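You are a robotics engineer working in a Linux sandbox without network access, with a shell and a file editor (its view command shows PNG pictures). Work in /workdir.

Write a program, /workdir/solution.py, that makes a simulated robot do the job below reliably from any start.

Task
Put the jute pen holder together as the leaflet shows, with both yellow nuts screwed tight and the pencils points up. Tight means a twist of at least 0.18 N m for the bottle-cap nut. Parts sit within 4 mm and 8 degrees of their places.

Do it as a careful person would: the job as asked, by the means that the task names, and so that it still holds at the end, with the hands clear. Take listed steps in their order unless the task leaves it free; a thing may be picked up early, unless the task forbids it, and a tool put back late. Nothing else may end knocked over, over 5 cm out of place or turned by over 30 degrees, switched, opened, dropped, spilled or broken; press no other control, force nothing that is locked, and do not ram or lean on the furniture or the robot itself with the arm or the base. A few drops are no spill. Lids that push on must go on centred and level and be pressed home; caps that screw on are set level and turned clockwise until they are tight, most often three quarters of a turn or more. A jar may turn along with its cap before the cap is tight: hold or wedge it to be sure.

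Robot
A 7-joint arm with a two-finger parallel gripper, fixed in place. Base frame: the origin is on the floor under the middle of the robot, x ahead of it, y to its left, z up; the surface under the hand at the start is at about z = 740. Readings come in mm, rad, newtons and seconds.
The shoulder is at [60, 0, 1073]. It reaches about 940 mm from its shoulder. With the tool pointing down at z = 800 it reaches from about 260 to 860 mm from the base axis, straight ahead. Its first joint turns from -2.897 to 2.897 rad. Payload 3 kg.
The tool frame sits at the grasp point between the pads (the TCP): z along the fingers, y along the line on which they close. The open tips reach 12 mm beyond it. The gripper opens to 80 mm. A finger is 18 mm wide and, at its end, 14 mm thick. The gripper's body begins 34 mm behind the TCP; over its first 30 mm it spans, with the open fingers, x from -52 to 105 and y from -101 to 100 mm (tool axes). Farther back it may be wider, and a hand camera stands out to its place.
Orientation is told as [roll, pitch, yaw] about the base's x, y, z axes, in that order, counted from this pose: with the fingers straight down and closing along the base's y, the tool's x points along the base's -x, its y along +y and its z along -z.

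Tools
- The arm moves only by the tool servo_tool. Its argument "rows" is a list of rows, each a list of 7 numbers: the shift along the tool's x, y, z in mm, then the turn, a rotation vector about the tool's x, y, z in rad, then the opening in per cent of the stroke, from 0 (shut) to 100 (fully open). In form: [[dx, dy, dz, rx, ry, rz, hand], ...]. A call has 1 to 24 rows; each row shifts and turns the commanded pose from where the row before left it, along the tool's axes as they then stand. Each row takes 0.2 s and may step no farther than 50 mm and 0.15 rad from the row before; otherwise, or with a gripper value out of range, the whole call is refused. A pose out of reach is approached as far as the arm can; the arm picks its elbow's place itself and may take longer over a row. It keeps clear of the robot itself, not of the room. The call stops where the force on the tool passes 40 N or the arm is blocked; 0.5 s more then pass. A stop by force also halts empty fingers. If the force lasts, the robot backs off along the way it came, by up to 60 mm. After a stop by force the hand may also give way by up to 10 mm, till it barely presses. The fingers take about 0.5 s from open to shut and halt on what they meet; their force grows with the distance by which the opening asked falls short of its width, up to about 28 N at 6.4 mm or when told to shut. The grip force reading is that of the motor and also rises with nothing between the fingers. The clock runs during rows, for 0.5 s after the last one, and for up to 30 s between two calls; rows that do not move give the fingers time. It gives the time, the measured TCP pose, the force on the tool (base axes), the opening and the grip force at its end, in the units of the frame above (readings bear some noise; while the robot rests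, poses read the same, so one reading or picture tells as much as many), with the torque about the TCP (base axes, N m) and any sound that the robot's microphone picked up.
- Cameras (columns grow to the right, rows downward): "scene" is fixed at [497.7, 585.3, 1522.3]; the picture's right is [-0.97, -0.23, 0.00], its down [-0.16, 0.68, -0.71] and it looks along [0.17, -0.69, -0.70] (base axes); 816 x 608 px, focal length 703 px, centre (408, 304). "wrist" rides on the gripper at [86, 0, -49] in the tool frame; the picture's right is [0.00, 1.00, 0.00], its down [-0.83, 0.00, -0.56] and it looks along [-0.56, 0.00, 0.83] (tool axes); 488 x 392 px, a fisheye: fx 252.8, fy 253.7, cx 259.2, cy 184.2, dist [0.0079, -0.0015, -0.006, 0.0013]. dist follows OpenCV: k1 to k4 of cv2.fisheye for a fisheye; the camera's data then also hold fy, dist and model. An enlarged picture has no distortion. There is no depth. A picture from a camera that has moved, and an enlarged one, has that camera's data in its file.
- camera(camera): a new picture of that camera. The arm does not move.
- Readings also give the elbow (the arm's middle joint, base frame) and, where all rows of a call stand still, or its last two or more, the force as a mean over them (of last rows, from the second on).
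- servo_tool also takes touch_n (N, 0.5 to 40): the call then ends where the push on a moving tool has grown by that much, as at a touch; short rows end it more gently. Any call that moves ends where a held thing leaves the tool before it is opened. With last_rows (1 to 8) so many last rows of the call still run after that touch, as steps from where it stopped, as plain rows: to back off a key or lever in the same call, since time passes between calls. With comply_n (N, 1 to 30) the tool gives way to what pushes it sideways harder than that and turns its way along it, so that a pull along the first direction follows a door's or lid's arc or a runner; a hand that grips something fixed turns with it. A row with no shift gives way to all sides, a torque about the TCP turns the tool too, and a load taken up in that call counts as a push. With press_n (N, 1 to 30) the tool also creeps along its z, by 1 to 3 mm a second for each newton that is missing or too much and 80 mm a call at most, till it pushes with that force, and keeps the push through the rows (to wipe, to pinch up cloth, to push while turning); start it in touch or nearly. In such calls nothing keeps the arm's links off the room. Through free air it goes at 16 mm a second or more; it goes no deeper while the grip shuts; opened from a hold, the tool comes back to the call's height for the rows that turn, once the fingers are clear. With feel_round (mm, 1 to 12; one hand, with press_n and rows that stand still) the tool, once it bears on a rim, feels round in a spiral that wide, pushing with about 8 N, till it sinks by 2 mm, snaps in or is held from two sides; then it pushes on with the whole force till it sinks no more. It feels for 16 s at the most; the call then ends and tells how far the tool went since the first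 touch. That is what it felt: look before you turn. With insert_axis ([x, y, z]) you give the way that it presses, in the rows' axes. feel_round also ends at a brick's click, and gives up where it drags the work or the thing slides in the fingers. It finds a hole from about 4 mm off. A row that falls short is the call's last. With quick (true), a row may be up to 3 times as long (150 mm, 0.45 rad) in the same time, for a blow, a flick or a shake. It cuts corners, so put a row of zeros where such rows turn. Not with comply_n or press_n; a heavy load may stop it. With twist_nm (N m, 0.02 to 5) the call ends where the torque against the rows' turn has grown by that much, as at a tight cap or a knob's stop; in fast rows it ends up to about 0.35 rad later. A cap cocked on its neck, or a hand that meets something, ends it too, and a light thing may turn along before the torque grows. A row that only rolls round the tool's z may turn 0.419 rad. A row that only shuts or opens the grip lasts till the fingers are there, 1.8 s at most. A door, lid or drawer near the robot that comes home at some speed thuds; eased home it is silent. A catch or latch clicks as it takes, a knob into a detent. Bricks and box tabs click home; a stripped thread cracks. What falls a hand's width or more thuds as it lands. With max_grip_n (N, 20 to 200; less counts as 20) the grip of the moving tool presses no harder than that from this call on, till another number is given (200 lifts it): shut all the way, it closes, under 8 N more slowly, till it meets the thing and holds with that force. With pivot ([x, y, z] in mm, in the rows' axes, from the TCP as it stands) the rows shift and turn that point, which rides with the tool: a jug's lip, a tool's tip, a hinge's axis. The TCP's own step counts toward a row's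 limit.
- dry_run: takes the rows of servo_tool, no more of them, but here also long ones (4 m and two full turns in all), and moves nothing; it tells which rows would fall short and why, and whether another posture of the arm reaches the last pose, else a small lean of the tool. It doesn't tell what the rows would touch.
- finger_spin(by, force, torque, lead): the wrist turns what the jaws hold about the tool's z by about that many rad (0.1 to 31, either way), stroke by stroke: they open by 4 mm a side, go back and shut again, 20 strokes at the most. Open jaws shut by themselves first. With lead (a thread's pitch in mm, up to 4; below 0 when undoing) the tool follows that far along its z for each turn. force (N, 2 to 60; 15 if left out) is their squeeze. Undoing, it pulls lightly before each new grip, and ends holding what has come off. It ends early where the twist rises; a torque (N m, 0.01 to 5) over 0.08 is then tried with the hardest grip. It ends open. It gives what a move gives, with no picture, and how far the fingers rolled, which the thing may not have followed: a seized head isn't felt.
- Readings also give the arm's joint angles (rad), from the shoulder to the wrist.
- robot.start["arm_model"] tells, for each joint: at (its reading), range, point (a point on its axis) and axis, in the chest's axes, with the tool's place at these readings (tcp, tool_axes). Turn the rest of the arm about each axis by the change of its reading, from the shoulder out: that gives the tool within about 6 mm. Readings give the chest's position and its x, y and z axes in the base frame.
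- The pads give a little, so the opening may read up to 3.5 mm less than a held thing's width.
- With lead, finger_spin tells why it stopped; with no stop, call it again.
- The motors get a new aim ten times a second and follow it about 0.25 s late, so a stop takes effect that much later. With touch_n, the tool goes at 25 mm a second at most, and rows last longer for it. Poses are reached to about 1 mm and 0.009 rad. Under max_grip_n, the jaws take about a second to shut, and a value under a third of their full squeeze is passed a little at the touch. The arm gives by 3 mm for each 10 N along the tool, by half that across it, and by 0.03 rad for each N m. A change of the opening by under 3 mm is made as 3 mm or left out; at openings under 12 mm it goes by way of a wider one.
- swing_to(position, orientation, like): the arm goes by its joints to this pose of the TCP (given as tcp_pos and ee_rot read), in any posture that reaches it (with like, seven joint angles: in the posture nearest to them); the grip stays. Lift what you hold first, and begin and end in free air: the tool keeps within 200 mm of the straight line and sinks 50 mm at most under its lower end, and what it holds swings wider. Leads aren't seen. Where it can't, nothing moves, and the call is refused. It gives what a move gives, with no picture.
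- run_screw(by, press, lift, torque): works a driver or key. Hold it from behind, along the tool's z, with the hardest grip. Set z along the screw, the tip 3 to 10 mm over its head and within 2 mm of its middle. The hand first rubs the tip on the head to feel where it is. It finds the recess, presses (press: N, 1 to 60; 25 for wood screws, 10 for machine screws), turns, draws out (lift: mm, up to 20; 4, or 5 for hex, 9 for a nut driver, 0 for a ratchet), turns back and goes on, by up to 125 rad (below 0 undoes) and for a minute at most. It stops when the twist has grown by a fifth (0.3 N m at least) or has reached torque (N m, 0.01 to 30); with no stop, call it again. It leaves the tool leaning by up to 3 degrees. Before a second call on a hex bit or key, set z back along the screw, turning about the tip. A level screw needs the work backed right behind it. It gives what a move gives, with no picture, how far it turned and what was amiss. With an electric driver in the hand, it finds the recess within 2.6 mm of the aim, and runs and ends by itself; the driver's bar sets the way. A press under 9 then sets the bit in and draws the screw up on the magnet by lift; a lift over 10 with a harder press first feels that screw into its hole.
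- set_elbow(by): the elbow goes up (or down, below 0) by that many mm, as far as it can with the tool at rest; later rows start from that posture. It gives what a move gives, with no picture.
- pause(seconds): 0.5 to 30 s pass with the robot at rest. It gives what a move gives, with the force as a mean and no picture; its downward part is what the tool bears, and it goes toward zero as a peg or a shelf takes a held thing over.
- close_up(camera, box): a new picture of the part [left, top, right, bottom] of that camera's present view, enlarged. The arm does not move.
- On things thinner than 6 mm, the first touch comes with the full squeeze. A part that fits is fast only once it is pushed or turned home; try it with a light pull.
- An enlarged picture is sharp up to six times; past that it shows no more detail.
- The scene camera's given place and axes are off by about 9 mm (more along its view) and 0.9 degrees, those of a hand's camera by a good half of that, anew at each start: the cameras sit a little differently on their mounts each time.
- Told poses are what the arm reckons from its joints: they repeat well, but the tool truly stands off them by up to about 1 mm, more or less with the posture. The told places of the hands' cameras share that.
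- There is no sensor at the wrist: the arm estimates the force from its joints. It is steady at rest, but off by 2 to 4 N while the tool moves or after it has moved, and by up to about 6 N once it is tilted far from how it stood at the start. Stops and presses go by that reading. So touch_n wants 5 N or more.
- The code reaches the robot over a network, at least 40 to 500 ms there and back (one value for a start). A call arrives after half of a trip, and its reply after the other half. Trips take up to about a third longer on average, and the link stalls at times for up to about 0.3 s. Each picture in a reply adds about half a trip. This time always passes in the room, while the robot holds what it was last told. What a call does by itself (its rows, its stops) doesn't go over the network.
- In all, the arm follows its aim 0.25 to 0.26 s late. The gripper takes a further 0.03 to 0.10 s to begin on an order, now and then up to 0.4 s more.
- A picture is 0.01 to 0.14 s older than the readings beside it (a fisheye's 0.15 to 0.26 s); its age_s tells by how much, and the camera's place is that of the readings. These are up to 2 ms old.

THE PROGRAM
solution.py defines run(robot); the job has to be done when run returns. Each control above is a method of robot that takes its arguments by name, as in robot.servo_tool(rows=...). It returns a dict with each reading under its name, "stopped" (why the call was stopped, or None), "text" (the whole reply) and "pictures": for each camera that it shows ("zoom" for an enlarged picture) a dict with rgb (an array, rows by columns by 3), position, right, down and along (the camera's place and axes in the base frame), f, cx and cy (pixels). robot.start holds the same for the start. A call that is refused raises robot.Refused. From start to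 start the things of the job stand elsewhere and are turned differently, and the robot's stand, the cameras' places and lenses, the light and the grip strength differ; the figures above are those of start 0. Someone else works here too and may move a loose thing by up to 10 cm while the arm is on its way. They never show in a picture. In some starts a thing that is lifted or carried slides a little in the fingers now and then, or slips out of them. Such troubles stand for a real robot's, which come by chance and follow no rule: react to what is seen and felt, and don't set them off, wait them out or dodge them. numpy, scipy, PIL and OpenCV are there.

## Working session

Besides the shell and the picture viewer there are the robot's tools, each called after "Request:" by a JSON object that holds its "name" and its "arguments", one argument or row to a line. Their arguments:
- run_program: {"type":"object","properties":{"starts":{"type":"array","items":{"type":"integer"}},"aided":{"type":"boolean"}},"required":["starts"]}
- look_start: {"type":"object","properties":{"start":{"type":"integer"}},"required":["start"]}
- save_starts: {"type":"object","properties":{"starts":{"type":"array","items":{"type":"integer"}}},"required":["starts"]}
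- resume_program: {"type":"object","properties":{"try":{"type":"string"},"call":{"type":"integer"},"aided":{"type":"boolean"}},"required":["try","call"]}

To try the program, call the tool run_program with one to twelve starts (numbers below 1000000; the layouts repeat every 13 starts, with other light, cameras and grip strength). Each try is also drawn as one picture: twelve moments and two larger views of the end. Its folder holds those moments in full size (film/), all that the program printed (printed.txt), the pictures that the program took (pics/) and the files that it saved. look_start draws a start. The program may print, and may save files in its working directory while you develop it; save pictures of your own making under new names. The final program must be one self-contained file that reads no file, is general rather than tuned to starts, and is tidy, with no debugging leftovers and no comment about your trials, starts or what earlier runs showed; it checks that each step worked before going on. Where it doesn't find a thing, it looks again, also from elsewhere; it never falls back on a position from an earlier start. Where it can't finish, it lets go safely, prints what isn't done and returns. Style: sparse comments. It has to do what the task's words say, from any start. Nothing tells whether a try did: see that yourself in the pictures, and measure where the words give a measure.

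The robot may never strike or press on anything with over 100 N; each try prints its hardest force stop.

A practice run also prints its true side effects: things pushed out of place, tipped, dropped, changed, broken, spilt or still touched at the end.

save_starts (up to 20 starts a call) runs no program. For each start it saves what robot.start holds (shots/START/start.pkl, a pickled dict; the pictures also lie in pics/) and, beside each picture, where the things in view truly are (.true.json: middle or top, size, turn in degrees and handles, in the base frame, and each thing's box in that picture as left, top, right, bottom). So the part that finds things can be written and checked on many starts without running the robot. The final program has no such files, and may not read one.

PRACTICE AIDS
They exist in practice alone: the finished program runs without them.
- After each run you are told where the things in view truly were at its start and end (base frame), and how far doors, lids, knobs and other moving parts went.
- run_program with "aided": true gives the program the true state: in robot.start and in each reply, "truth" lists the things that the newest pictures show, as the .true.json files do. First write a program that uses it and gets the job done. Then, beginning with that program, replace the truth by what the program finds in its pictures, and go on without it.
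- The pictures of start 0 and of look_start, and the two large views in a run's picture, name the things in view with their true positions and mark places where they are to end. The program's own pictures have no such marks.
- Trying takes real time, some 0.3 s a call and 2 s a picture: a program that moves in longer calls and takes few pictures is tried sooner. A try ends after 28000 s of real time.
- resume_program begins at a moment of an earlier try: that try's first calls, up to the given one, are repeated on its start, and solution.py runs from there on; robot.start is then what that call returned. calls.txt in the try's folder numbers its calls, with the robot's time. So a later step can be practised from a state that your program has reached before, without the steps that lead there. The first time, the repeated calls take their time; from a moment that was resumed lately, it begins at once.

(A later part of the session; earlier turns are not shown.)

```bash
cd /workdir && cat src/e_fit.py src/f_arm.py src/i_move.py
```

```text
# ---------------------------------------------------------------- fitting outlines

# hue and its tolerance in degrees, least and most saturation
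PAINTS = {
    "teal": (177, 20, 0.28, 1.0),
    "green": (105, 45, 0.28, 1.0),
    "red": (2, 13, 0.46, 1.0),
    "yellow": (49, 11, 0.52, 1.0),
    "orange": (22, 10, 0.64, 1.0),
    "blue": (226, 20, 0.28, 1.0),
    "brass": (48, 9, 0.38, 1.0),
    "block": (18, 9, 0.24, 0.70),
    "copper": (14, 18, 0.72, 1.0),
    "beech": (38, 7, 0.28, 0.62),
    "cedar": (35, 12, 0.15, 0.58),
    "twine": (31, 9, 0.22, 0.60),
    "wood": (31, 6, 0.24, 0.54),
    "marble": (0, 180, 0.0, 0.22),
    "paper": (0, 180, 0.0, 0.20),
    "thread": (0, 180, 0.0, 0.32),
    "insert": (0, 180, 0.0, 0.32),
    "steel": (0, 180, 0.0, 0.28),
    "finger": (0, 180, 0.0, 0.25),
}
WOOD, LAMPLIGHT = np.array([1.0, 0.797, 0.585]), np.array([1.0, 0.91, 0.82], np.float32)
DARK = ("hole", "pad")
CLOSE_TO_WOOD = ("beech", "cedar", "twine")
BLEACHED = ("yellow", "orange", "red", "beech")


def soft(x):
    return 0.5 + 0.5 * np.tanh(x)


def likeness(rgb, paint):
    hue, tolerance, least, most = PAINTS[paint]
    hsv = cv2.cvtColor(np.ascontiguousarray(rgb, np.float32), cv2.COLOR_RGB2HSV)
    glare = soft((rgb[..., 0] - 238) / 8) if paint in BLEACHED else 0
    off = np.abs((hsv[..., 0] - hue - 8 * glare + 180) % 360 - 180)
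    like = soft((tolerance + 8 * glare - off) / 2.5) if tolerance < 180 else np.ones_like(off)
    if least > 0:
        like = like * soft((hsv[..., 1] - least * (1 - 0.45 * glare)) / 0.05)
    if most < 1:
        like = like * soft((most - hsv[..., 1]) / 0.05)
    return like


def white_balance(views, places):
    """Gains that give the table, which is bare at most of these places, its usual tint."""
    pixels = []
    for view in views:
        uv = view.project(places)[None]
        pixels.append(view.sample(uv)[view.inside(uv) & (view.sample(uv, view.clear.astype(np.float32)) > 0.5)])
    pixels = np.vstack(pixels) + 1
    tints = np.log(pixels / pixels[:, :1] / WOOD)[pixels[:, 0] < 250]
    tint = np.median(tints, 0)
    for reach in (0.15, 0.08, 0.08):
        tint = np.median(tints[np.abs(tints - tint).max(1) < reach], 0)
    return np.exp(-tint).astype(np.float32)


def side_score(paint, beyond, near, far):
    """How well colours on the two sides of an edge fit a paint on the near side."""
    if paint in DARK:
        return soft(np.log((far.sum(-1) + 20) / (near.sum(-1) + 20)) / 0.15 - 1)
    if paint not in PAINTS or (paint, beyond) == ("twine", "copper"):
        return np.ones(near.shape[:-1])
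    score = 0.05 + 0.95 * likeness(near, paint)
    if not beyond and paint not in CLOSE_TO_WOOD:
        score = score * (1 - 0.8 * likeness(far, paint))
    return score


class Outline:
    """Points where a thing's paint meets another in one view."""

    def __init__(self, view, camera, thing, others=(), step=2.0):
        self.view = view
        eye = thing.pose.inv()(camera.p)
        shapes = [s for solid in thing.solids if solid.paint for s in (solid, *solid.holes)]
        found = [shape.edges(eye, step) for shape in shapes]
        self.shape = np.concatenate([np.full(len(p), i) for i, (p, _) in enumerate(found)])
        self.points, tangents = (np.vstack(column) for column in zip(*found))
        self.across = unit(np.cross(tangents, self.points - eye))
        uv = view.project(thing.pose(self.points), camera)
        ahead = (thing.pose(self.points) - camera.p) @ camera.R[:, 2] > 10
        tangents = tangents[self.keep(view.inside(uv, 6) & ahead)]

        world, across = thing.pose(self.points), self.across @ thing.pose.R.T
        reach = np.linalg.norm(world - camera.p, axis=1)
        offsets = np.array([-1.0, -0.04, 0.04, 1.0])
        rays = unit(world + offsets[:, None, None] * across - camera.p).reshape(-1, 3)
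        depth, paint, owner = (a.reshape(4, -1) for a in cast([thing, *others], camera.p, rays))
        mine = (owner[1:3] == 0) & (np.abs(depth[1:3] - reach) < 2.5)
        clean = (paint[0] == paint[1]) & (paint[2] == paint[3]) & (paint[1] != paint[2])
        covered = ((owner > 0) & (depth < reach - 2.5)).any(0)
        painted = (mine & (paint[1:3] != "")).any(0)
        self.paints, self.foreign = paint[1:3].T, owner[1:3].T > 0
        tangents = tangents[self.keep(painted & clean & ~covered)]

        self.uv = view.project(thing.pose(self.points), camera)
        self.along = unit(view.project(thing.pose(self.points + 0.1 * tangents), camera) - self.uv)
        outward = (view.project(thing.pose(self.points + 0.1 * self.across), camera) - self.uv) * 10
        self.normal = self.along[:, ::-1] * (1, -1)
        self.scale = (outward * self.normal).sum(1)
        self.normal *= np.sign(self.scale)[:, None]
        self.scale = np.abs(self.scale)

    def keep(self, mask):
        for name in ("points", "across", "shape", "paints", "foreign"):
            if hasattr(self, name):
                setattr(self, name, getattr(self, name)[mask])
        return mask

    def scan(self, reach, taps):
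        """Scores each place within reach (mm) across the outline as the edge."""
        self.pitch = np.maximum(reach * self.scale / taps, 0.7)
        self.taps = taps
        offsets = np.arange(-taps - 3, taps + 4) * self.pitch[:, None]
        line = self.uv[:, None] + offsets[..., None] * self.normal[:, None]
        spread = np.maximum(0.3 * self.scale, 1)[:, None, None] * self.along[:, None]
        colour = np.mean([self.view.sample(line + k * spread) for k in (-1, -0.5, 0, 0.5, 1)], 0)
        slope = ndimage.gaussian_filter1d(colour, 1.1, axis=1, order=1)[:, 3:-3]
        self.slope = np.linalg.norm(slope, axis=-1)
        contrast = self.slope / (colour[:, 3:-3].mean(-1) + 25)
        self.score = contrast / (contrast + 0.04) * self.view.inside(line[:, 3:-3])
        for a, b in set(map(tuple, self.paints)):
            rows = (self.paints == (a, b)).all(1)
            before, after = colour[rows, :-6], colour[rows, 6:]
            for side, fits in enumerate((side_score(a, b, before, after), side_score(b, a, after, before))):
                self.score[rows] *= np.maximum(fits, 0.35 * self.foreign[rows, side, None])

    def match(self, expected, width):
        """Takes the best edge near each expected offset (pixels)."""
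        rows = np.arange(len(self.uv))
        slope = self.slope
        peak = np.zeros(slope.shape, bool)
        peak[:, 1:-1] = (slope[:, 1:-1] >= slope[:, :-2]) & (slope[:, 1:-1] > slope[:, 2:])
        offsets = np.arange(-self.taps, self.taps + 1) * self.pitch[:, None]
        width = np.maximum(width * self.scale, 1.5 * self.pitch)[:, None]
        value = peak * self.score * np.exp(-0.5 * ((offsets - expected[:, None]) / width) ** 2)
        best = np.clip(value.argmax(1), 1, 2 * self.taps - 1)
        a, b, c = (slope[rows, best + k] for k in (-1, 0, 1))
        fine = np.clip(0.5 * (a - c) / np.minimum(a - 2 * b + c, -1e-6), -0.5, 0.5)
        self.offset = offsets[rows, best] + fine * self.pitch
        self.weight = self.score[rows, best] * (value[rows, best] > 0.03)

    def shift(self, camera, pose):
        return ((self.view.project(pose(self.points), camera) - self.uv) * self.normal).sum(1)


class Sight:
    """A thing in a view; place(x) gives the camera's and the thing's pose for parameters x."""

    def __init__(self, view, thing, place, others=(), step=2.0):
        self.view, self.thing, self.place, self.others, self.step = view, thing, place, others, step

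    def outline(self, x):
        camera, pose = self.place(x)
        outline = Outline(self.view, camera, self.thing.at(pose), self.others, self.step)
        nudges = np.eye(len(x)) * 1e-4
        outline.jacobian = np.column_stack([outline.shift(*self.place(x + d)) / 1e-4 for d in nudges])
        return outline


def fit(sights, sigma, trials=None, reaches=(2.5, 1.0), x=None):
    """Parameters that lay the outlines on the pictures' edges, and the share of them that fits."""
    sigma = np.asarray(sigma, float)
    x = np.zeros(len(sigma)) if x is None else np.array(x, float)
    if trials is not None:
        total = np.zeros(len(trials))
        for o in (sight.outline(x) for sight in sights):
            if len(o.uv):
                shifts = trials @ o.jacobian.T
                o.scan(np.percentile(np.abs(shifts / o.scale).max(0), 80) + 1, 30)
                score = ndimage.maximum_filter1d(o.score, 3, axis=1)
                index = np.rint(shifts / o.pitch).astype(int) + o.taps
                valid = (index >= 0) & (index <= 2 * o.taps)
                total += (score[np.arange(len(o.uv)), np.clip(index, 0, 2 * o.taps)] * valid).sum(1)
        x = x + trials[(total * np.exp(-((trials / sigma) ** 2).sum(1) / 60)).argmax()]
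    share = 0.0
    for reach in reaches:
        outlines = [o for o in (sight.outline(x) for sight in sights) if len(o.uv)]
        if sum(len(o.uv) for o in outlines) < 10:
            return x, 0.0
        for o in outlines:
            o.scan(reach, 14)
        scale = np.concatenate([o.scale for o in outlines])
        jacobian = np.vstack([o.jacobian for o in outlines]) / scale[:, None]
        step = np.zeros(len(x))
        for width in reach * np.array([0.7, 0.4, 0.25]):
            for o in outlines:
                o.match(o.jacobian @ step, width)
            offset = np.concatenate([o.offset for o in outlines]) / scale
            weight = np.concatenate([o.weight for o in outlines])
            noise = np.hypot(0.5 * width, 0.4 / scale)
            for _ in range(4):
                error = offset - jacobian @ step
                w = weight / (1 + (error / noise) ** 2) ** 2 / (2 * noise) ** 2
                normal = (jacobian.T * w) @ jacobian + np.diag(sigma ** -2)
                step = np.linalg.solve(normal, jacobian.T @ (w * offset) - x / sigma ** 2)
        x = x + step
        error = offset - jacobian @ step
        share = np.mean(np.clip(weight * 5 - 0.75, 0, 1) * (np.abs(error) < np.hypot(0.4, 0.8 / scale)))
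    return x, float(share)


def grid(size, **axes):
    """Trial parameters: for each index ('i0', ...) a pair of reach and spacing."""
    ranges = [np.zeros(1)] * size
    for name, (reach, spacing) in axes.items():
        n = int(round(reach / spacing))
        ranges[int(name[1:])] = np.arange(-n, n + 1) * spacing
    return np.array(list(itertools.product(*ranges)))


# ---------------------------------------------------------------- arm and cameras

class Arm:
    def __init__(self, robot):
        self.robot, self.reading = robot, robot.start
        self.kin = Kinematics(robot.start)
        self.aim = self.pose
        self.opening = 80.0

    @property
    def pose(self):
        return reading_pose(self.reading)

    @property
    def joints(self):
        return np.array(self.reading["joint angles"])

    @property
    def width(self):
        return self.reading["grip_width"]

    @property
    def gripping(self):
        return self.reading["grasp_force"] > 2 and self.width > 1.2

    def rows(self, poses, step, turn):
        rows, last = [], self.aim
        for pose in poses:
            spin = rotvec(last.R.T @ pose.R)
            n = int(np.ceil(max(np.linalg.norm(pose.p - last.p) / step, np.linalg.norm(spin) / turn, 1e-9)))
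            for i in range(n):
                shift = (pose.p - last.p) / n @ last.R @ rot(spin * i / n)
                rows.append([*map(float, shift), *map(float, spin / n), self.opening / 0.8])
            last = pose
        return rows

    def send(self, rows, **guard):
        for i in range(0, len(rows), 24):
            self.reading = self.robot.servo_tool(rows=rows[i:i + 24], **guard)
            if self.reading["stopped"]:
                return False
        return True

    def still(self, count):
        return [[0, 0, 0, 0, 0, 0, self.opening / 0.8]] * count

    def holds(self):
        """A soft thing gives in the grip, so a slack grip is read a second time."""
        if not self.gripping:
            self.grip(self.opening)
        return self.gripping

    def false_alarm(self):
        return "left the tool" in (self.reading["stopped"] or "") and self.holds()

    def move(self, *poses, step=40, turn=0.14, rest=2, free=True, **guard):
        """Straight through the poses. A free move ends in the air, where the reading shows the aim."""
        for _ in range(4):
            done = self.send(self.rows(poses, step, turn) + self.still(rest), **guard)
            self.aim = self.pose if free or not done else poses[-1]
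            if not self.false_alarm():
                break
            poses = poses[np.argmin([np.linalg.norm(pose.p - self.aim.p) for pose in poses]):]
        return done

    def feel(self, pose, step, push, rest=1):
        """Towards a pose till the push has grown by so much."""
        return self.move(pose, step=step, rest=rest, free=False, touch_n=push)

    def grip(self, opening, **limit):
        self.opening = float(np.clip(opening, 0, 80))
        for _ in range(3):
            if self.send(self.still(2), **limit):
                break
            self.aim = self.pose

    def swing(self, pose, joints):
        angles = Rotation.from_matrix(pose.R @ DOWN).as_euler("xyz")
        for _ in range(4):
            try:
                self.reading = self.robot.swing_to(position=pose.p.tolist(), orientation=angles.tolist(),
                                                   like=[float(q) for q in joints])
            except self.robot.Refused:
                return False
            self.aim = self.pose
            if not self.false_alarm():
                break
        self.send(self.still(1))
        self.aim = self.pose
        return True


class Eyes:
    """Takes pictures and corrects them for the wrist camera's mounting and colour cast."""

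    def __init__(self, arm):
        self.arm, self.robot = arm, arm.robot
        self.lens = View(self.robot.start["pictures"]["wrist"])
        self.mount, self.pictures = arm.pose.inv() * self.lens.told, 1
        self.correction = np.zeros(6)
        self.gains = 1 / LAMPLIGHT

    def camera(self, tool):
        return (tool * self.mount).nudged(self.correction)

    def correct(self, view):
        view.camera = view.told.nudged(self.correction)
        if view.dist is not None:
            view.clear = view.uncovered([view.hand])
        return view

    def wrist(self, picture):
        view = View(picture)
        view.rgb *= self.gains
        self.pictures += 1
        off = (self.arm.pose * self.mount).inv() * view.told
        self.mount = self.mount.nudged(np.r_[off.p, rotvec(off.R)] / self.pictures)
        view.tool, view.width = view.told * self.mount.inv(), self.arm.width
        view.hand = Thing("hand", PALM + fingers(view.width), view.tool)
        return self.correct(view)

    def wide(self):
        return self.wrist(self.robot.camera(camera="wrist")["pictures"]["wrist"])

    def zoom(self, points, margin):
        """A close-up of these points and of margin (mm) round them."""
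        camera = self.camera(self.arm.pose)
        around = np.vstack([camera.R.T[:2], -camera.R.T[:2]]) * margin
        uv = self.lens.project((np.reshape(points, (-1, 1, 3)) + around).reshape(-1, 3), camera)
        size = self.lens.rgb.shape[1::-1]
        low, high = np.clip(uv.min(0), 0, size), np.clip(uv.max(0), 0, size)
        if (high - low).min() < 12:
            return self.wide()
        reply = self.robot.close_up(camera="wrist", box=[float(v) for v in (*low, *high)])
        return self.wrist(reply["pictures"]["zoom"])

    def looking_at(self, point, axes, distance):
        """The tool's pose that shows the point from that far, clear of the fingers."""
        camera = self.camera(Pose(R=axes))
        return Pose(point - distance * camera.R @ rot(EX * 8 * DEG) @ EZ - camera.p, axes)


# ---------------------------------------------------------------- getting about

class Mover:
    """Takes the hand, and what it holds, from place to place without touching anything."""

    def __init__(self, arm, eyes, world):
        self.arm, self.kin, self.eyes, self.world = arm, arm.kin, eyes, world
        self.held = None

    def outline(self):
        """Points on the hand and its load, in the tool's frame."""
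        points = [HAND_POINTS, *(solid.edges(EZ, 25)[0] for solid in fingers(self.arm.width))]
        return np.vstack(points + ([self.held.points()[::7]] if self.held else []))

    def check_grip(self):
        if self.held and not self.arm.holds():
            raise Setback(f"the {self.held.kind} slipped out")

    def feel(self, *args):
        done = self.arm.feel(*args)
        self.check_grip()
        return done

    def go(self, *poses, **options):
        arm = self.arm
        unhindered = arm.move(*poses, **options) or "blocked" in (arm.reading["stopped"] or "")
        self.check_grip()
        if not unhindered or np.linalg.norm(arm.pose.p - poses[-1].p) > 6 or angle_between(arm.pose, poses[-1]) > 0.2:
            self.world.mishaps.append(poses[-1])
            raise Setback("the way was blocked")

    def raised(self, pose, joints, level, points):
        """The pose lifted till its lowest point is at that level, and moved in or out if the reach asks for it."""
        high = pose.up(max(0, self.world.table + level - pose(points)[:, 2].min()))
        outward = (high.p - self.kin.shoulder) * (1, 1, 0)
        for _ in range(40):
            if high.p[2] > pose.p[2] and self.kin.slack(high) < 3:
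                high = high.moved(unit(outward) * 4 * np.sign(550 - np.linalg.norm(outward)))
        return high, self.kin.solve(high, joints)

    def inward(self, pose, joints, distance):
        """The pose drawn towards the middle of the bench."""
        pose = pose.moved(unit((self.world.middle - pose.p) * (1, 1, 0)) * distance)
        return pose, None if joints is None else self.kin.solve(pose, joints)

    def margin(self, a, b, sky, points):
        """By how much a swing between two postures has more room than it needs. Near its ends it needs little."""
        share = np.linspace(0, 1, int(np.abs(b - a).max() / 0.05) + 2)
        rooms = np.array([min(sky.room(self.kin.forward(q)[0](points)), self.world.arm_room(self.kin.limbs(q)))
                          for q in a + np.outer(share, b - a)])
        return (rooms - np.minimum(12, np.minimum(rooms[0] + 50 * share, rooms[-1] + 50 * share[::-1]) - 1)).min()

    def route(self, goal, joints, sky, points):
        """Ways out from the hand's place and from the goal, between whose ends the arm can swing."""
        tops = [thing.points()[:, 2].max() - self.world.table for thing in self.world.loose]
        best, most = None, -12
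        for detours in ((0, 0), (0, 110), (110, 0), (110, 110), (220, 220)):
            for level in range(int(max([50] + tops)) + 20, 340, 20):
                ends = self.raised(self.arm.pose, self.arm.joints, level, points), self.raised(goal, joints, level, points)
                (first, a), (last, b) = (self.inward(*end, detour) for end, detour in zip(ends, detours))
                if a is None or b is None:
                    continue
                headroom = min(sky.headroom(pose.moved((end.p - pose.p) * share)(points))
                               for pose, (end, _) in zip((first, last), ends) for share in np.linspace(0, 1, 8))
                margin = min(headroom - 12, self.margin(a, b, sky, points)) if headroom > 0 else -99
                if margin > most + 1 or margin > 0:
                    best, most = ([ends[0][0], first], b, ends[1][0]), margin
                if margin > 0:
                    return best
        if not best:
            raise Setback("no free way was found")
        return best

    def swing(self, joints):
        """By the joints; a swing that bows out far goes in halves, so that its path is known."""
        arm = self.arm
        path = [self.kin.forward(q)[0] for q in np.linspace(arm.joints, joints, 13)]
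        bow = np.array([pose.p for pose in path]) - np.linspace(path[0].p, path[-1].p, 13)
        if bow[:, 2].min() < -35 or np.linalg.norm(bow, axis=1).max() > 130:
            self.swing((arm.joints + joints) / 2)
            path = path[6:]
        if not arm.swing(path[-1], joints):
            self.go(*path[1:])
        self.check_grip()
        if np.linalg.norm(arm.pose.p - path[-1].p) > 15:
            raise Setback("the way was blocked")

    def travel(self, goal, joints=None, opening=None):
        arm = self.arm
        joints = self.kin.posture(goal) if joints is None else self.kin.solve(goal, joints)
        self.world.mishaps.append(goal)
        if joints is None:
            raise Setback("a place is out of reach")
        sky, points, start = self.world.skyline(), self.outline(), arm.pose
        turn = rotvec(start.R.T @ goal.R)
        line = [Pose(start.p + (goal.p - start.p) * t, start.R @ rot(turn * t)) for t in np.linspace(0, 1, 12)]
        rooms = [sky.room(pose(points)) for pose in line]
        slight = np.linalg.norm((goal.p - start.p)[:2]) < 8 and np.linalg.norm(turn) < 0.05
        if np.abs(joints - arm.joints).max() > 0.5 or (min(rooms) < 12 and not slight):
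            for _ in range(3):
                way_up, posture, over_goal = self.route(goal, joints, sky, points)
                expected = self.kin.solve(way_up[-1], arm.joints)
                if np.linalg.norm(way_up[-1].p - arm.pose.p) > 3:
                    self.go(*way_up, step=30, rest=0)
                if expected is None or np.abs(expected - arm.joints).max() < 0.12:
                    break
            self.swing(posture)
            if np.linalg.norm(over_goal.p - arm.pose.p) > 20:
                self.go(over_goal, step=30, rest=0)
        arm.opening = arm.opening if self.held else opening or arm.opening
        self.go(goal, step=25)
        self.world.mishaps.remove(goal)

    def vantage(self, points, distance, turn=0, tilt=-10, *without):
        """Goes where the camera sees the points well, as nearly as may be from the given side."""
        points = np.reshape(points, (-1, 3))
        centre, sky, outline = points.mean(0), self.world.skyline(), self.outline()
        options = []
        for t, lean, far in itertools.product((0, 35, -35, 70, -70, 115, -115, 160), (-20, 0, 18), (0, 60, 130)):
            axes = tool_axes(self.kin.azimuth(centre) + t * DEG, lean * DEG)
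            pose = self.eyes.looking_at(centre, axes, distance + far)
            if self.kin.slack(pose) > 10 and sky.room(pose(outline)) > 25:
                hidden = self.world.hidden(pose(EYE), points[::len(points) // 30 + 1], *without)
                cost = abs(wrap((t - turn) * DEG)) + abs(lean - tilt) / 40 + far / 80
                options.append((cost + 4 * hidden + 7 * self.world.ill_luck(pose), pose))
        for _, pose in sorted(options, key=lambda option: option[0]):
            joints = self.kin.posture(pose)
            if joints is not None and self.world.arm_room(self.kin.limbs(joints)) > 15:
                return self.travel(pose, joints)
        raise Setback("a place cannot be looked at")
```

```bash
cd /workdir && cat src/j_scout.py; cat t_hand.py; cat replay.py
```

```text
# ---------------------------------------------------------------- finding things

LYING = rot(EY * 90 * DEG)
KIT = {"yoke": 1, "base": 1, "tall can": 1, "short can": 1, "orange divider": 1, "blue divider": 1,
       "blue pencil": 1, "red pencil": 1, "yellow pencil": 1, "red bangle": 2, "green bangle": 2, "nut": 2, "reel": 2}
RACK_MATES = ("blue divider", "red pencil", "yellow pencil")
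# places to look down on, in the frame of the yoke on its cradle
OVERVIEWS = ((20, -300), (-220, -300), (-220, -40), (30, -60), (290, 0), (270, -280))


def rests(kind):
    """How a part may lie over the table's origin, with the turns to try: as laid out, then as fallen."""
    half, full, one = np.arange(0, 180, 6) * DEG, np.arange(0, 360, 8) * DEG, [0.0]
    if kind.endswith("pencil"):
        return [(Pose((-PENCIL / 2, 0, z), LYING), np.arange(0, 180, 4) * DEG) for z in (18, 3.5)]
    if kind.endswith("divider"):
        return [(Pose(EZ * 4), half[::2]), (Pose((0, DIVIDER / 2, 2), rot(EX * 90 * DEG)), full)]
    if kind.endswith("can"):
        return [(Pose(), one), (Pose((-(TALL if kind == "tall can" else SHORT) / 2, 0, 25), LYING), full)]
    return {"yoke": [(Pose(EZ * 16), half), (Pose(), half)], "base": [(Pose(), full)],
            "reel": [(Pose(), one), (Pose((-REEL / 2, 0, 13.5), LYING), half[::2])],
            "nut": [(Pose(), one), (Pose((-NUT / 2, 0, 15), LYING), half[::2]), (Pose(EZ * NUT, DOWN), one)]
            }.get(kind, [(Pose(), one)])


def middle(thing):
    points = np.vstack([solid.cloud for solid in thing.solids if solid.paint])
    return thing.pose((points.min(0) + points.max(0)) / 2)


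def look_alike_turns(kind):
    """Turns of a part that hardly change its silhouette."""
    if kind.endswith("divider"):
        return [EY * angle for angle in ROUND[::9]]
    return [EX * angle for angle in TWOFOLD[:1 + kind.endswith(("pencil", "can", "nut"))]]


def turned_over(thing):
    centre = Pose(middle(thing), thing.pose.R)
    return thing.at(centre * Pose(R=rot(EY * np.pi)) * centre.inv() * thing.pose)


def right_way_up(thing):
    return turned_over(thing) if thing.pose.R[2, 2] < 0 and len(look_alike_turns(thing.kind)) == 1 else thing


def telltale(thing, views):
    """Speaks for a pose where a pencil's cone is lighter than its surroundings, or a nut's top alone is yellow."""
    scores = []
    for view in views:
        sight = unit(middle(thing) - view.camera.p)
        if thing.kind.endswith("pencil"):
            cone = thing.pose([(0, 0, z) for z in (118.5, 120.5, 122.5, 124.5)])
            side = unit(np.cross(thing.pose.R[:, 2], sight))
            left, centre, right = (view.sample(view.project(cone + side * k)[None]).mean() + 10 for k in (-7, 0, 7))
            scores.append(np.clip(np.log(2 * centre / (left + right)), -0.15, 0.15))
        elif thing.kind == "nut" and abs(sight @ thing.pose.R[:, 2]) > 0.2:
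            top = sight @ thing.pose.R[:, 2] < 0
            face = thing.pose([(8 * np.cos(angle), 8 * np.sin(angle), NUT * top) for angle in ROUND])
            yellow = likeness(view.sample(view.project(face)[None]), "yellow").mean()
            scores.append(0.3 * (yellow if top else 1 - yellow) - 0.3)
    return np.mean(scores or 0)


def match(thing, views, frame, sigma, others, trials=None, reaches=(2.5, 1.2, 0.8), step=1.5):
    """The thing shifted and turned about a frame to fit the views, and how much of its outline fits."""
    relative = frame.inv() * thing.pose
    sights = [Sight(view, thing, lambda x, view=view: (view.camera, frame.nudged(x) * relative),
                    [view.hand, *others], step) for view in views]
    x, share = fit(sights, sigma, trials, reaches)
    return thing.at(frame.nudged(x) * relative), share


class Scout:
    """Finds the parts and keeps the world up to date."""

    def __init__(self, arm, eyes, mover, world):
        self.arm, self.eyes, self.mover, self.world = arm, eyes, mover, world
        self.frame = self.confirmed = None
        self.sure = 0.58    # the share of an outline that has to fit
        self.searches = 0   # how often the missing part has been looked for

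    def settle(self, thing, views, reach, *without, height=0.7, extra=()):
        """Fits a resting thing within reach (mm) of where it is thought to be."""
        centre = middle(thing)
        turns = thing.pose.lean > 0.3 or thing.kind in ("base", "yoke") or thing.kind.endswith("divider")
        turn = reach / np.linalg.norm(thing.points() - centre, axis=1).max() * 0.7 if turns else 1e-4
        trials = grid(6, i0=(reach, reach / 8), i1=(reach, reach / 8), i5=(turn * turns, turn / 5))
        fine = views[0].dist is None
        return match(thing, views, Pose(centre), (reach, reach, height, 1e-3, 1e-3, turn),
                     [*self.world.around(centre, thing, *without), *extra], trials,
                     (2.5, 1.2, 0.8) if fine else (4, 3), 1.5 if fine and thing.kind != "base" else 3)

    def overview(self, spot):
        """A wide picture from well above the leaflet."""
        kin, world = self.arm.kin, self.world
        sky, outline = world.skyline(), self.mover.outline()
        for shift, tilt in itertools.product((0, 50, 100, 150), (-20, -8, 4, 16)):
            pose = self.eyes.looking_at(spot, tool_axes(kin.azimuth(spot), tilt * DEG), 400)
            pose = self.mover.inward(pose.up(max(0, world.table + 295 - pose.p[2])), None, shift)[0]
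            joints = kin.posture(pose) if kin.slack(pose) > 15 and sky.room(pose(outline)) > 10 else None
            if joints is not None and world.arm_room(kin.limbs(joints)) > 10 and not world.ill_luck(pose):
                self.mover.travel(pose, joints, 80)
                return [self.eyes.wide()]
        return []

    def first_sight(self):
        """Roughly where the yoke is, from the first pictures or else from a look round."""
        kin, table = self.arm.kin, self.world.table
        pictures = self.arm.robot.start["pictures"]
        scene = View(pictures["scene"])
        scene.clear = np.ones(scene.rgb.shape[:2], bool)
        views = [scene, self.eyes.wrist(pictures["wrist"])]
        heading = kin.azimuth(self.arm.pose.p)
        for turn in (0, 35, -35, 70, -70, 0):
            found = [Chart([view], table, kin.shoulder, 950).find(part("yoke", Pose(EZ * 16)), np.arange(18) * 10 * DEG, 1)[0]
                     for view in views]
            score, pose = max(found, key=lambda pair: pair[0], default=(0, None))
            if score > 0.25:
                return pose
            views = self.overview(flat(*kin.shoulder[:2], table, heading + turn * DEG)(EX * 480))
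        raise Setback("the kit is not to be seen")

    def set_frame(self, yoke):
        frame = flat(*yoke.p[:2], self.world.table, yoke.yaw)
        self.frame = frame.turned(np.pi, frame.p) if frame.inv()(self.arm.kin.shoulder)[1] > 0 else frame
        self.world.middle = self.frame((0, -230, 0))

    def calibrate_on_fingers(self, views):
        eyes = self.eyes
        eyes.correction, _ = fit([self.finger_sight(view) for view in views], [5, 5, 5, 0.003, 0.003, 0.003],
                                 grid(6, i0=(9, 0.75), i1=(9, 0.75), i2=(9, 1.5)), (1.5, 0.8))

    @staticmethod
    def finger_sight(view):
        return Sight(view, Thing("fingers", fingers(view.width, True), view.tool),
                     lambda x: (view.told.nudged(x[:6]), view.tool), step=1.0)

    def finger_views(self, opening):
        self.arm.grip(opening)
        return [self.eyes.zoom(self.arm.pose((0, side * (opening / 2 + 7), 2)), 17) for side in SIDES]

    def calibrate_on_base(self, finger_views):
        """The camera's mounting and the table's height, from the base as seen from all sides."""
        world, base, views = self.world, self.world.base, []
        for turn, tilt in ((0, -20), (0, 18), (70, 0), (-70, 0), (160, 0)):
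            self.mover.vantage(base.pose([(u, 0, 25) for u in (-100, 0, 100)]), 245, turn, tilt, base)
            views += [self.eyes.zoom(base.pose((u, 0, 25)), 80) for u in (-65, 65)]
        sights = [Sight(view, base, lambda x, view=view: (view.told.nudged(x[:6]), base.pose.nudged(x[6:])),
                        [view.hand, *world.around(base.pose.p, base)], 3) for view in views]
        sigma = [5, 5, 5, 0.012, 0.012, 0.012, 10, 10, 10, 1e-3, 1e-3, 0.05]
        x, _ = fit(sights, sigma, None, (8, 5, 2.5), np.r_[self.eyes.correction, np.zeros(6)])
        x, share = fit(sights + [self.finger_sight(view) for view in finger_views], sigma, None, (1.5, 1, 0.8), x)
        if share < 0.5:
            raise Setback("the base does not look the same from all sides")
        self.eyes.correction = x[:6]
        world.table += x[8]

    def chart(self, views, centre, reach, *without):
        chart = Chart(views, self.world.table, centre, reach)
        for thing in self.world.things(*without):
            if thing.solids[0].paint:
                chart.explain(thing)
        return chart

    def known(self, thing):
        return any(other.kind == thing.kind and np.linalg.norm(middle(other) - middle(thing)) < 11
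                   for other in self.world.loose + self.world.fitted)

    def merit(self, score, thing, share, near):
        """How likely a fit is to be the part. Look-alikes lie among the clutter at the bench's outskirts."""
        world, centre = self.world, middle(thing)
        if self.known(thing):
            return 0
        others = [] if thing.kind == "base" else world.around(centre, *world.fixed)
        overlap = -min([0] + [thing.distance(other.points()).min() + 3 for other in others])
        away = min(np.linalg.norm(centre - near), 300) + 4 * max(np.linalg.norm(centre - world.middle) - 400, 0)
        cluttered = (np.linalg.norm(world.clutter - centre[:2], axis=1) < 15).any()
        return 0.7 * score + 1.4 * share - away / 1500 - 0.4 * cluttered - min(0.1 * overlap, 0.4)

    def candidates(self, chart, kind, ways, near, count):
        """Where things of a kind may rest on the table, with their merits, the likeliest first."""
        found = []
        for rest, yaws in ways:
            for score, pose in chart.find(part(kind, rest), yaws, count):
                if score > 0.15:
                    thing, share = self.settle(part(kind, pose), chart.views, 12, height=0.01)
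                    found.append((self.merit(score, thing, share, near), thing))
        return sorted(found, key=lambda pair: -pair[0])

    def leaning(self, kind, views, centre, reach):
        """Scores, fits and shares of a part that may lie on other things or lean against them."""
        others, fine = self.world.things(), views[0].dist is None
        found = tumble(part(kind, Pose()), views, others, np.r_[centre[:2], self.world.table], reach, 3)
        for score, pose in found:
            thing = part(kind, pose)
            centre = middle(thing)
            attitudes = [pose.R @ rot(turn) for turn in look_alike_turns(kind)] if fine else [pose.R]
            if fine and pose is found[0][1] and kind in ("nut", "reel", "short can"):
                attitudes += [np.eye(3), *(rot(EZ * yaw) @ LYING for yaw in ROUND[::4])]
            for attitude in attitudes:
                guess = thing.at(Pose(centre, attitude @ pose.R.T) * pose.moved(-centre))
                seen, share = match(guess, views, Pose(centre), (5, 5, 5, 0.15, 0.15, 0.15), self.world.around(centre),
                                    None, (6, 4, 2.5, 1.2, 0.8) if fine else (5, 4, 3), 2)
                yield score, right_way_up(seen), share

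    def take_stock(self, views, kinds):
        """Fills the world with the likeliest things of these kinds."""
        world = self.world
        world.base, world.loose, world.fixed, world.clutter = None, [], [], np.zeros((0, 2))
        chart = self.chart(views, self.frame((0, -120, 0)), 560)
        for kind in kinds:
            for _ in range(KIT[kind]):
                near = middle(world.loose[-1]) if kind in RACK_MATES and world.loose else world.middle
                found = self.candidates(chart, kind, rests(kind)[:1], near, 7 if kind == "reel" else 3)
                if found and found[0][0] > 0.5:
                    thing = found[0][1]
                    chart.explain(thing)
                    if kind == "base":
                        world.base = thing
                    else:
                        world.loose.append(thing)
                    if kind == "yoke":
                        self.set_frame(thing.pose)
                        world.fixed = [part("cradle", self.frame), self.find_leaflet(views)]
                        chart.explain(world.fixed[-1])
        if not world.base or not world.fixed:
            raise Setback("the base or the yoke is not to be seen")
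        self.map_table(chart)

    def find_leaflet(self, views):
        trials = grid(6, i0=(24, 6), i1=(45, 3), i5=(0.24, 0.015))
        fits = [match(part("leaflet", guess), views, guess, (80, 80, 0.01, 1e-3, 1e-3, 0.3), [], trials, (8, 4, 3), 5)
                for guess in (self.frame * Pose((u, 100, 0)) for u in range(-175, 176, 35))]
        return max(fits, key=lambda pair: pair[1])[0]

    def map_table(self, chart):
        """The wall at the table's far side, the bare wood, and whatever else lies there."""
        world, frame = self.world, self.frame
        wood, seen = chart.layer("wood", 0)
        places = np.stack([chart.x, chart.y, np.full(wood.shape, world.table)], -1)
        u, v, _ = np.moveaxis(frame.inv()(places), -1, 0)
        side = -np.sign(frame.inv()(self.arm.kin.shoulder)[0])

        def edge(outward, band):
            for reach in range(300, 560, 4):
                strip = band & (np.abs(outward - reach - 12) < 12) & (seen > 0.5)
                if strip.sum() > 50 and wood[strip].mean() < 0.15:
                    return reach
            return 560

        far, front = edge(side * u, np.abs(v + 170) < 170), edge(-v, np.abs(u) < 250)
        wall = box((side * (far + 20), side * (far + 60)), (-1000, 500), (0, 700))
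        sill = box((side * (far - 50), side * (far + 20)), (-1000, -front), (270, 350))
        world.walls = [Thing("wall", [wall, sill], frame)]
        top = (side * u < far - 10) & (-v < front - 10) & (v < 220) & (seen > 0.5)
        odd = ndimage.binary_opening(top & ((wood < 0.25) | (chart.layer("beech", 24)[0] > 0.4)), iterations=2)
        world.clutter = places[odd][::3, :2]
        world.unclutter(*world.things())
        world.bare = places[ndimage.binary_erosion(top, iterations=26) & (wood > 0.5)][::17, :2]

    def examine_racks(self):
        """A closer look at the pencils and the dividers, which also tells where their racks are."""
        world = self.world
        for name, rack, turn in (("pencil", "pencil rack", 0), ("divider", "divider rack", -35)):
            things = [thing for thing in world.loose if thing.kind.endswith(name)]
            if things:
                points = np.vstack([thing.points()[::40] for thing in things])
                self.mover.vantage(points, 230, turn, 0, *things)
                view = self.eyes.zoom(points, 25)
                for thing in things:
                    thing.pose = self.recognise(thing, [view], 12)[0].pose
                centre = np.median([thing.pose(EZ * 64.5 * (name == "pencil")) for thing in things], 0)
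                world.fixed.append(part(rack, flat(*centre[:2], world.table, self.frame.yaw)))
                world.unclutter(world.fixed[-1])

    def recognise(self, thing, views, reach):
        """Fits a loose thing in close-ups; a long one may lie either way round."""
        guesses = [thing, turned_over(thing)] if thing.kind == "nut" and telltale(thing, views) < -0.15 else [thing]
        if thing.pose.lean > 0.3 and thing.kind.endswith(("pencil", "can", "divider")):
            guesses = [way.at(way.pose.moved(thing.pose.R[:, 2] * shift))
                       for way in (thing, turned_over(thing)) for shift in (0, -14, 14)]
        seen, share = max((self.settle(guess, views, reach, thing) for guess in guesses),
                          key=lambda pair: pair[1] + telltale(pair[0], views))
        for angle in ROUND[::6] if share < 0.75 else ():
            guess = seen.at(thing.pose.moved(rot(EZ * angle) @ EX * 2 * reach))
            other, better = self.settle(guess, views, reach, thing)
            if better > share + 0.1:
                seen, share = other, better
        return seen, share

    def revisit(self, thing, sure):
        """The thing as a close-up shows it, or None. One just measured from two sides needs less proof."""
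        views, fresh = [self.eyes.zoom(thing.points()[::20], 22)], thing is self.confirmed
        seen, share = self.settle(thing, views, 4) if fresh else self.recognise(thing, views, 10)
        self.confirmed = None
        return seen if share > (0.35 if fresh else sure) else None

    def face(self, thing, turn):
        """Goes to look at the place where a thing may be."""
        self.world.loose.append(thing)
        try:
            self.mover.vantage(thing.points()[::20], 180, turn, 0, thing)
        finally:
            self.world.loose.pop()

    def confirm(self, guesses):
        """Looks at a place from two sides; takes the part into the world if it is there."""
        world, seen, views = self.world, guesses[0], []
        for turn in (-50, 50):
            try:
                self.face(seen, turn + 60 * (self.searches - 1))
            except Setback:
                continue
            views.append(self.eyes.zoom(seen.points()[::20], 30))
        if not views:
            return False
        level = [guess for guess in guesses if np.sin(2 * guess.pose.lean) < 0.02]
        fits = [(*self.recognise(guess, views, 14), 0) for guess in level]
        if not any(share > 0.8 for _, share, _ in fits):
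            fits += [(thing, share, 0.06) for _, thing, share in self.leaning(seen.kind, views, middle(seen), 70)]
        seen, share, freedom = max(fits, key=lambda fit: fit[1] - fit[2] + telltale(fit[0], views))
        if share - freedom < self.sure or self.known(seen):
            return False
        world.loose.append(seen)
        world.unclutter(seen)
        self.confirmed = seen
        return True

    def suspects(self, kind, views, spot, near):
        """Where a missing part may be, the likeliest first: on the table, on the slab, or anyhow."""
        base, raised = self.world.base, [(rest.up(SLAB), yaws) for rest, yaws in rests(kind)]
        ranked = self.candidates(self.chart(views, base.pose.p, 150, base), kind, raised, near, 3)
        ranked = [pair for pair in ranked if np.isfinite(cast([base], middle(pair[1]) + EZ * 99, -EZ[None])[0])]
        ranked += self.candidates(self.chart(views, spot, 330), kind, rests(kind), near, 5)
        ranked += [(self.merit(*fit, near) - 0.3, fit[1]) for fit in self.leaning(kind, views, spot, 200)]
        return [thing for merit, thing in sorted(ranked, key=lambda pair: -pair[0]) if merit > 0.7 / self.searches]

    def search(self, kind, near):
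        """Looks for a missing part from more and more places."""
        near = np.r_[near[:2], self.world.table]
        spots = sorted((self.frame((u, v, 0)) for u, v in OVERVIEWS), key=lambda spot: np.linalg.norm(spot - near))
        aside = rot(EZ * self.arm.kin.azimuth(near)) @ EY * 70
        self.searches += 1
        views, tried = self.overview(near - aside), []
        for spot in (near + aside, *spots):
            views += self.overview(spot)
            found = views and self.suspects(kind, views[-3:], spot, near)
            for _ in range(3):
                found = [thing for thing in found if all(np.linalg.norm(middle(thing) - p) > 20 for p in tried)]
                if found:
                    tried.append(middle(found[0]))
                    if self.confirm([thing for thing in found if np.linalg.norm(middle(thing) - tried[-1]) < 45]):
                        self.searches = 0
                        return
        raise Setback(f"the {kind} is not to be found")

    def find_base(self):
        world = self.world
        views = self.overview(world.base.pose.p)
        chart = self.chart(views, world.base.pose.p, 280, world.base, *world.fitted)
        found = views and self.candidates(chart, "base", rests("base"), world.base.pose.p, 2)
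        if not found:
            raise Setback("the base is not to be found")
        world.move_base(found[0][1].pose)
        points = world.base.points()[::100]
        self.mover.vantage(points, 245, 0, 0, world.base, *world.fitted)
        self.locate_base(self.eyes.zoom(points, 20), 14)

    def locate_base(self, view, reach, *extra):
        """Refines the base's place; tells whether it was seen."""
        seen, share = self.settle(self.world.base, [view], reach, extra=extra)
        if share > 0.35:
            self.world.move_base(flat(*seen.pose.p[:2], self.world.table, seen.pose.yaw))
        return share > 0.35

    def survey(self):
        world, eyes = self.world, self.eyes
        self.set_frame(self.first_sight())
        views = [view for u, v in OVERVIEWS for view in self.overview(self.frame((u, v, 0)))]
        gains = white_balance(views, self.frame(grid(3, i0=(350, 7), i1=(250, 7)) - EY * 200))
        eyes.gains = eyes.gains * gains
        for view in views:
            view.rgb *= gains
        finger_views = self.finger_views(80) + self.finger_views(30)
        self.calibrate_on_fingers(finger_views)
        self.take_stock([eyes.correct(view) for view in views], list(KIT)[:4])
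        self.calibrate_on_base(finger_views)
        self.take_stock([eyes.correct(view) for view in views], KIT)
        self.examine_racks()
exec(open('/workdir/replay.py').read())
def others_of(os_): return [Thing(k,SHAPES[k],Pose(p,R)) for k,p,R in os_ if k in SHAPES]
for tag in sys.argv[1:]:
    V,F=load_run(tag); last=None; dr=None
    for call,kind,(p,R),(fp,fR),sigma,others,a,k in F:
        if tuple(sigma)[:2]!=(2,0.4): 
            if tuple(sigma)[3]==1e-3 and kind!='base': dr=None
            continue
        v=view_of(V[call]); 
        if dr is None or last!=kind: dr=v.tool.inv()*Pose(p,R); n=0; print(tag,kind,'tilt',round(np.degrees(np.arcsin(-dr.inv().R[2,0]))))
        last=kind; n+=1
        if n>4: continue
        th=part(kind,v.tool*dr); pads=v.tool*Pose(EZ*PAD)
        if kind.endswith('can'): th.solids=[s.squashed(min(1,(v.width+.3)/50)) for s in th.solids]
        seen,sh=match(th,[v],pads,(6,0.4,6,0.015,0.1,0.015),others_of(others),grid(6,i0=(9,1),i2=(9,1),i4=(.18,.02)),step=1.0)
        d=pads.inv()*seen.pose*th.pose.inv()*pads
        ray=unit(EZ*PAD-EYE); lat=np.cross(EY,ray)
        print(f'   {call:4d} sh {sh:.2f} along {d.p@ray:5.2f} lat {d.p@lat:5.2f} y {d.p[1]:5.2f} deg',np.degrees(rotvec(d.R)).round(1))
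exec(open('/workdir/dev.py').read())
import time,re
_z=open('/workdir/src/z_dev.py').read()
exec(_z[_z.index('def _rich'):_z.index('def _stock')]); import pickle as _pk
def rundir(tag): return sorted(glob.glob('/workdir/runs/'+(tag[:-1] if tag[-1]=='/' else tag+'*')))[-1]
def load_run(tag):
    V,F=pickle.load(open(rundir(tag)+'/fits.pkl','rb')); return V,F
def view_of(d,corr=None,gains=None):
    pic=dict(d['pic']); pic['rgb']=cv2.imdecode(np.frombuffer(d['jpg'],np.uint8),1)
    v=View(pic); v.rgb*=d['gains'] if gains is None else gains; v.tool=Pose(*d['tool']); v.width=d['width']; v.hand=Thing('hand',PALM+fingers(v.width),v.tool)
    v.camera=v.told.nudged(d['corr'] if corr is None else corr)
    if v.dist is not None: v.clear=v.uncovered([v.hand])
    return v
def job_of(tag,call=None):
    fs=sorted(glob.glob(rundir(tag)+'/state*.pkl'))
    f=fs[0] if call is None else [f for f in fs if int(f[-8:-4])<=call][-1]
    return _restore(None,open(f,'rb').read())
def wides(tag):
    V,F=load_run(tag); job=job_of(tag)
    return job,[view_of(V[k],job.eyes.correction,job.eyes.gains) for k in sorted(V) if 0<k<40 and V[k]['pic'].get('model')=='fisheye']
```

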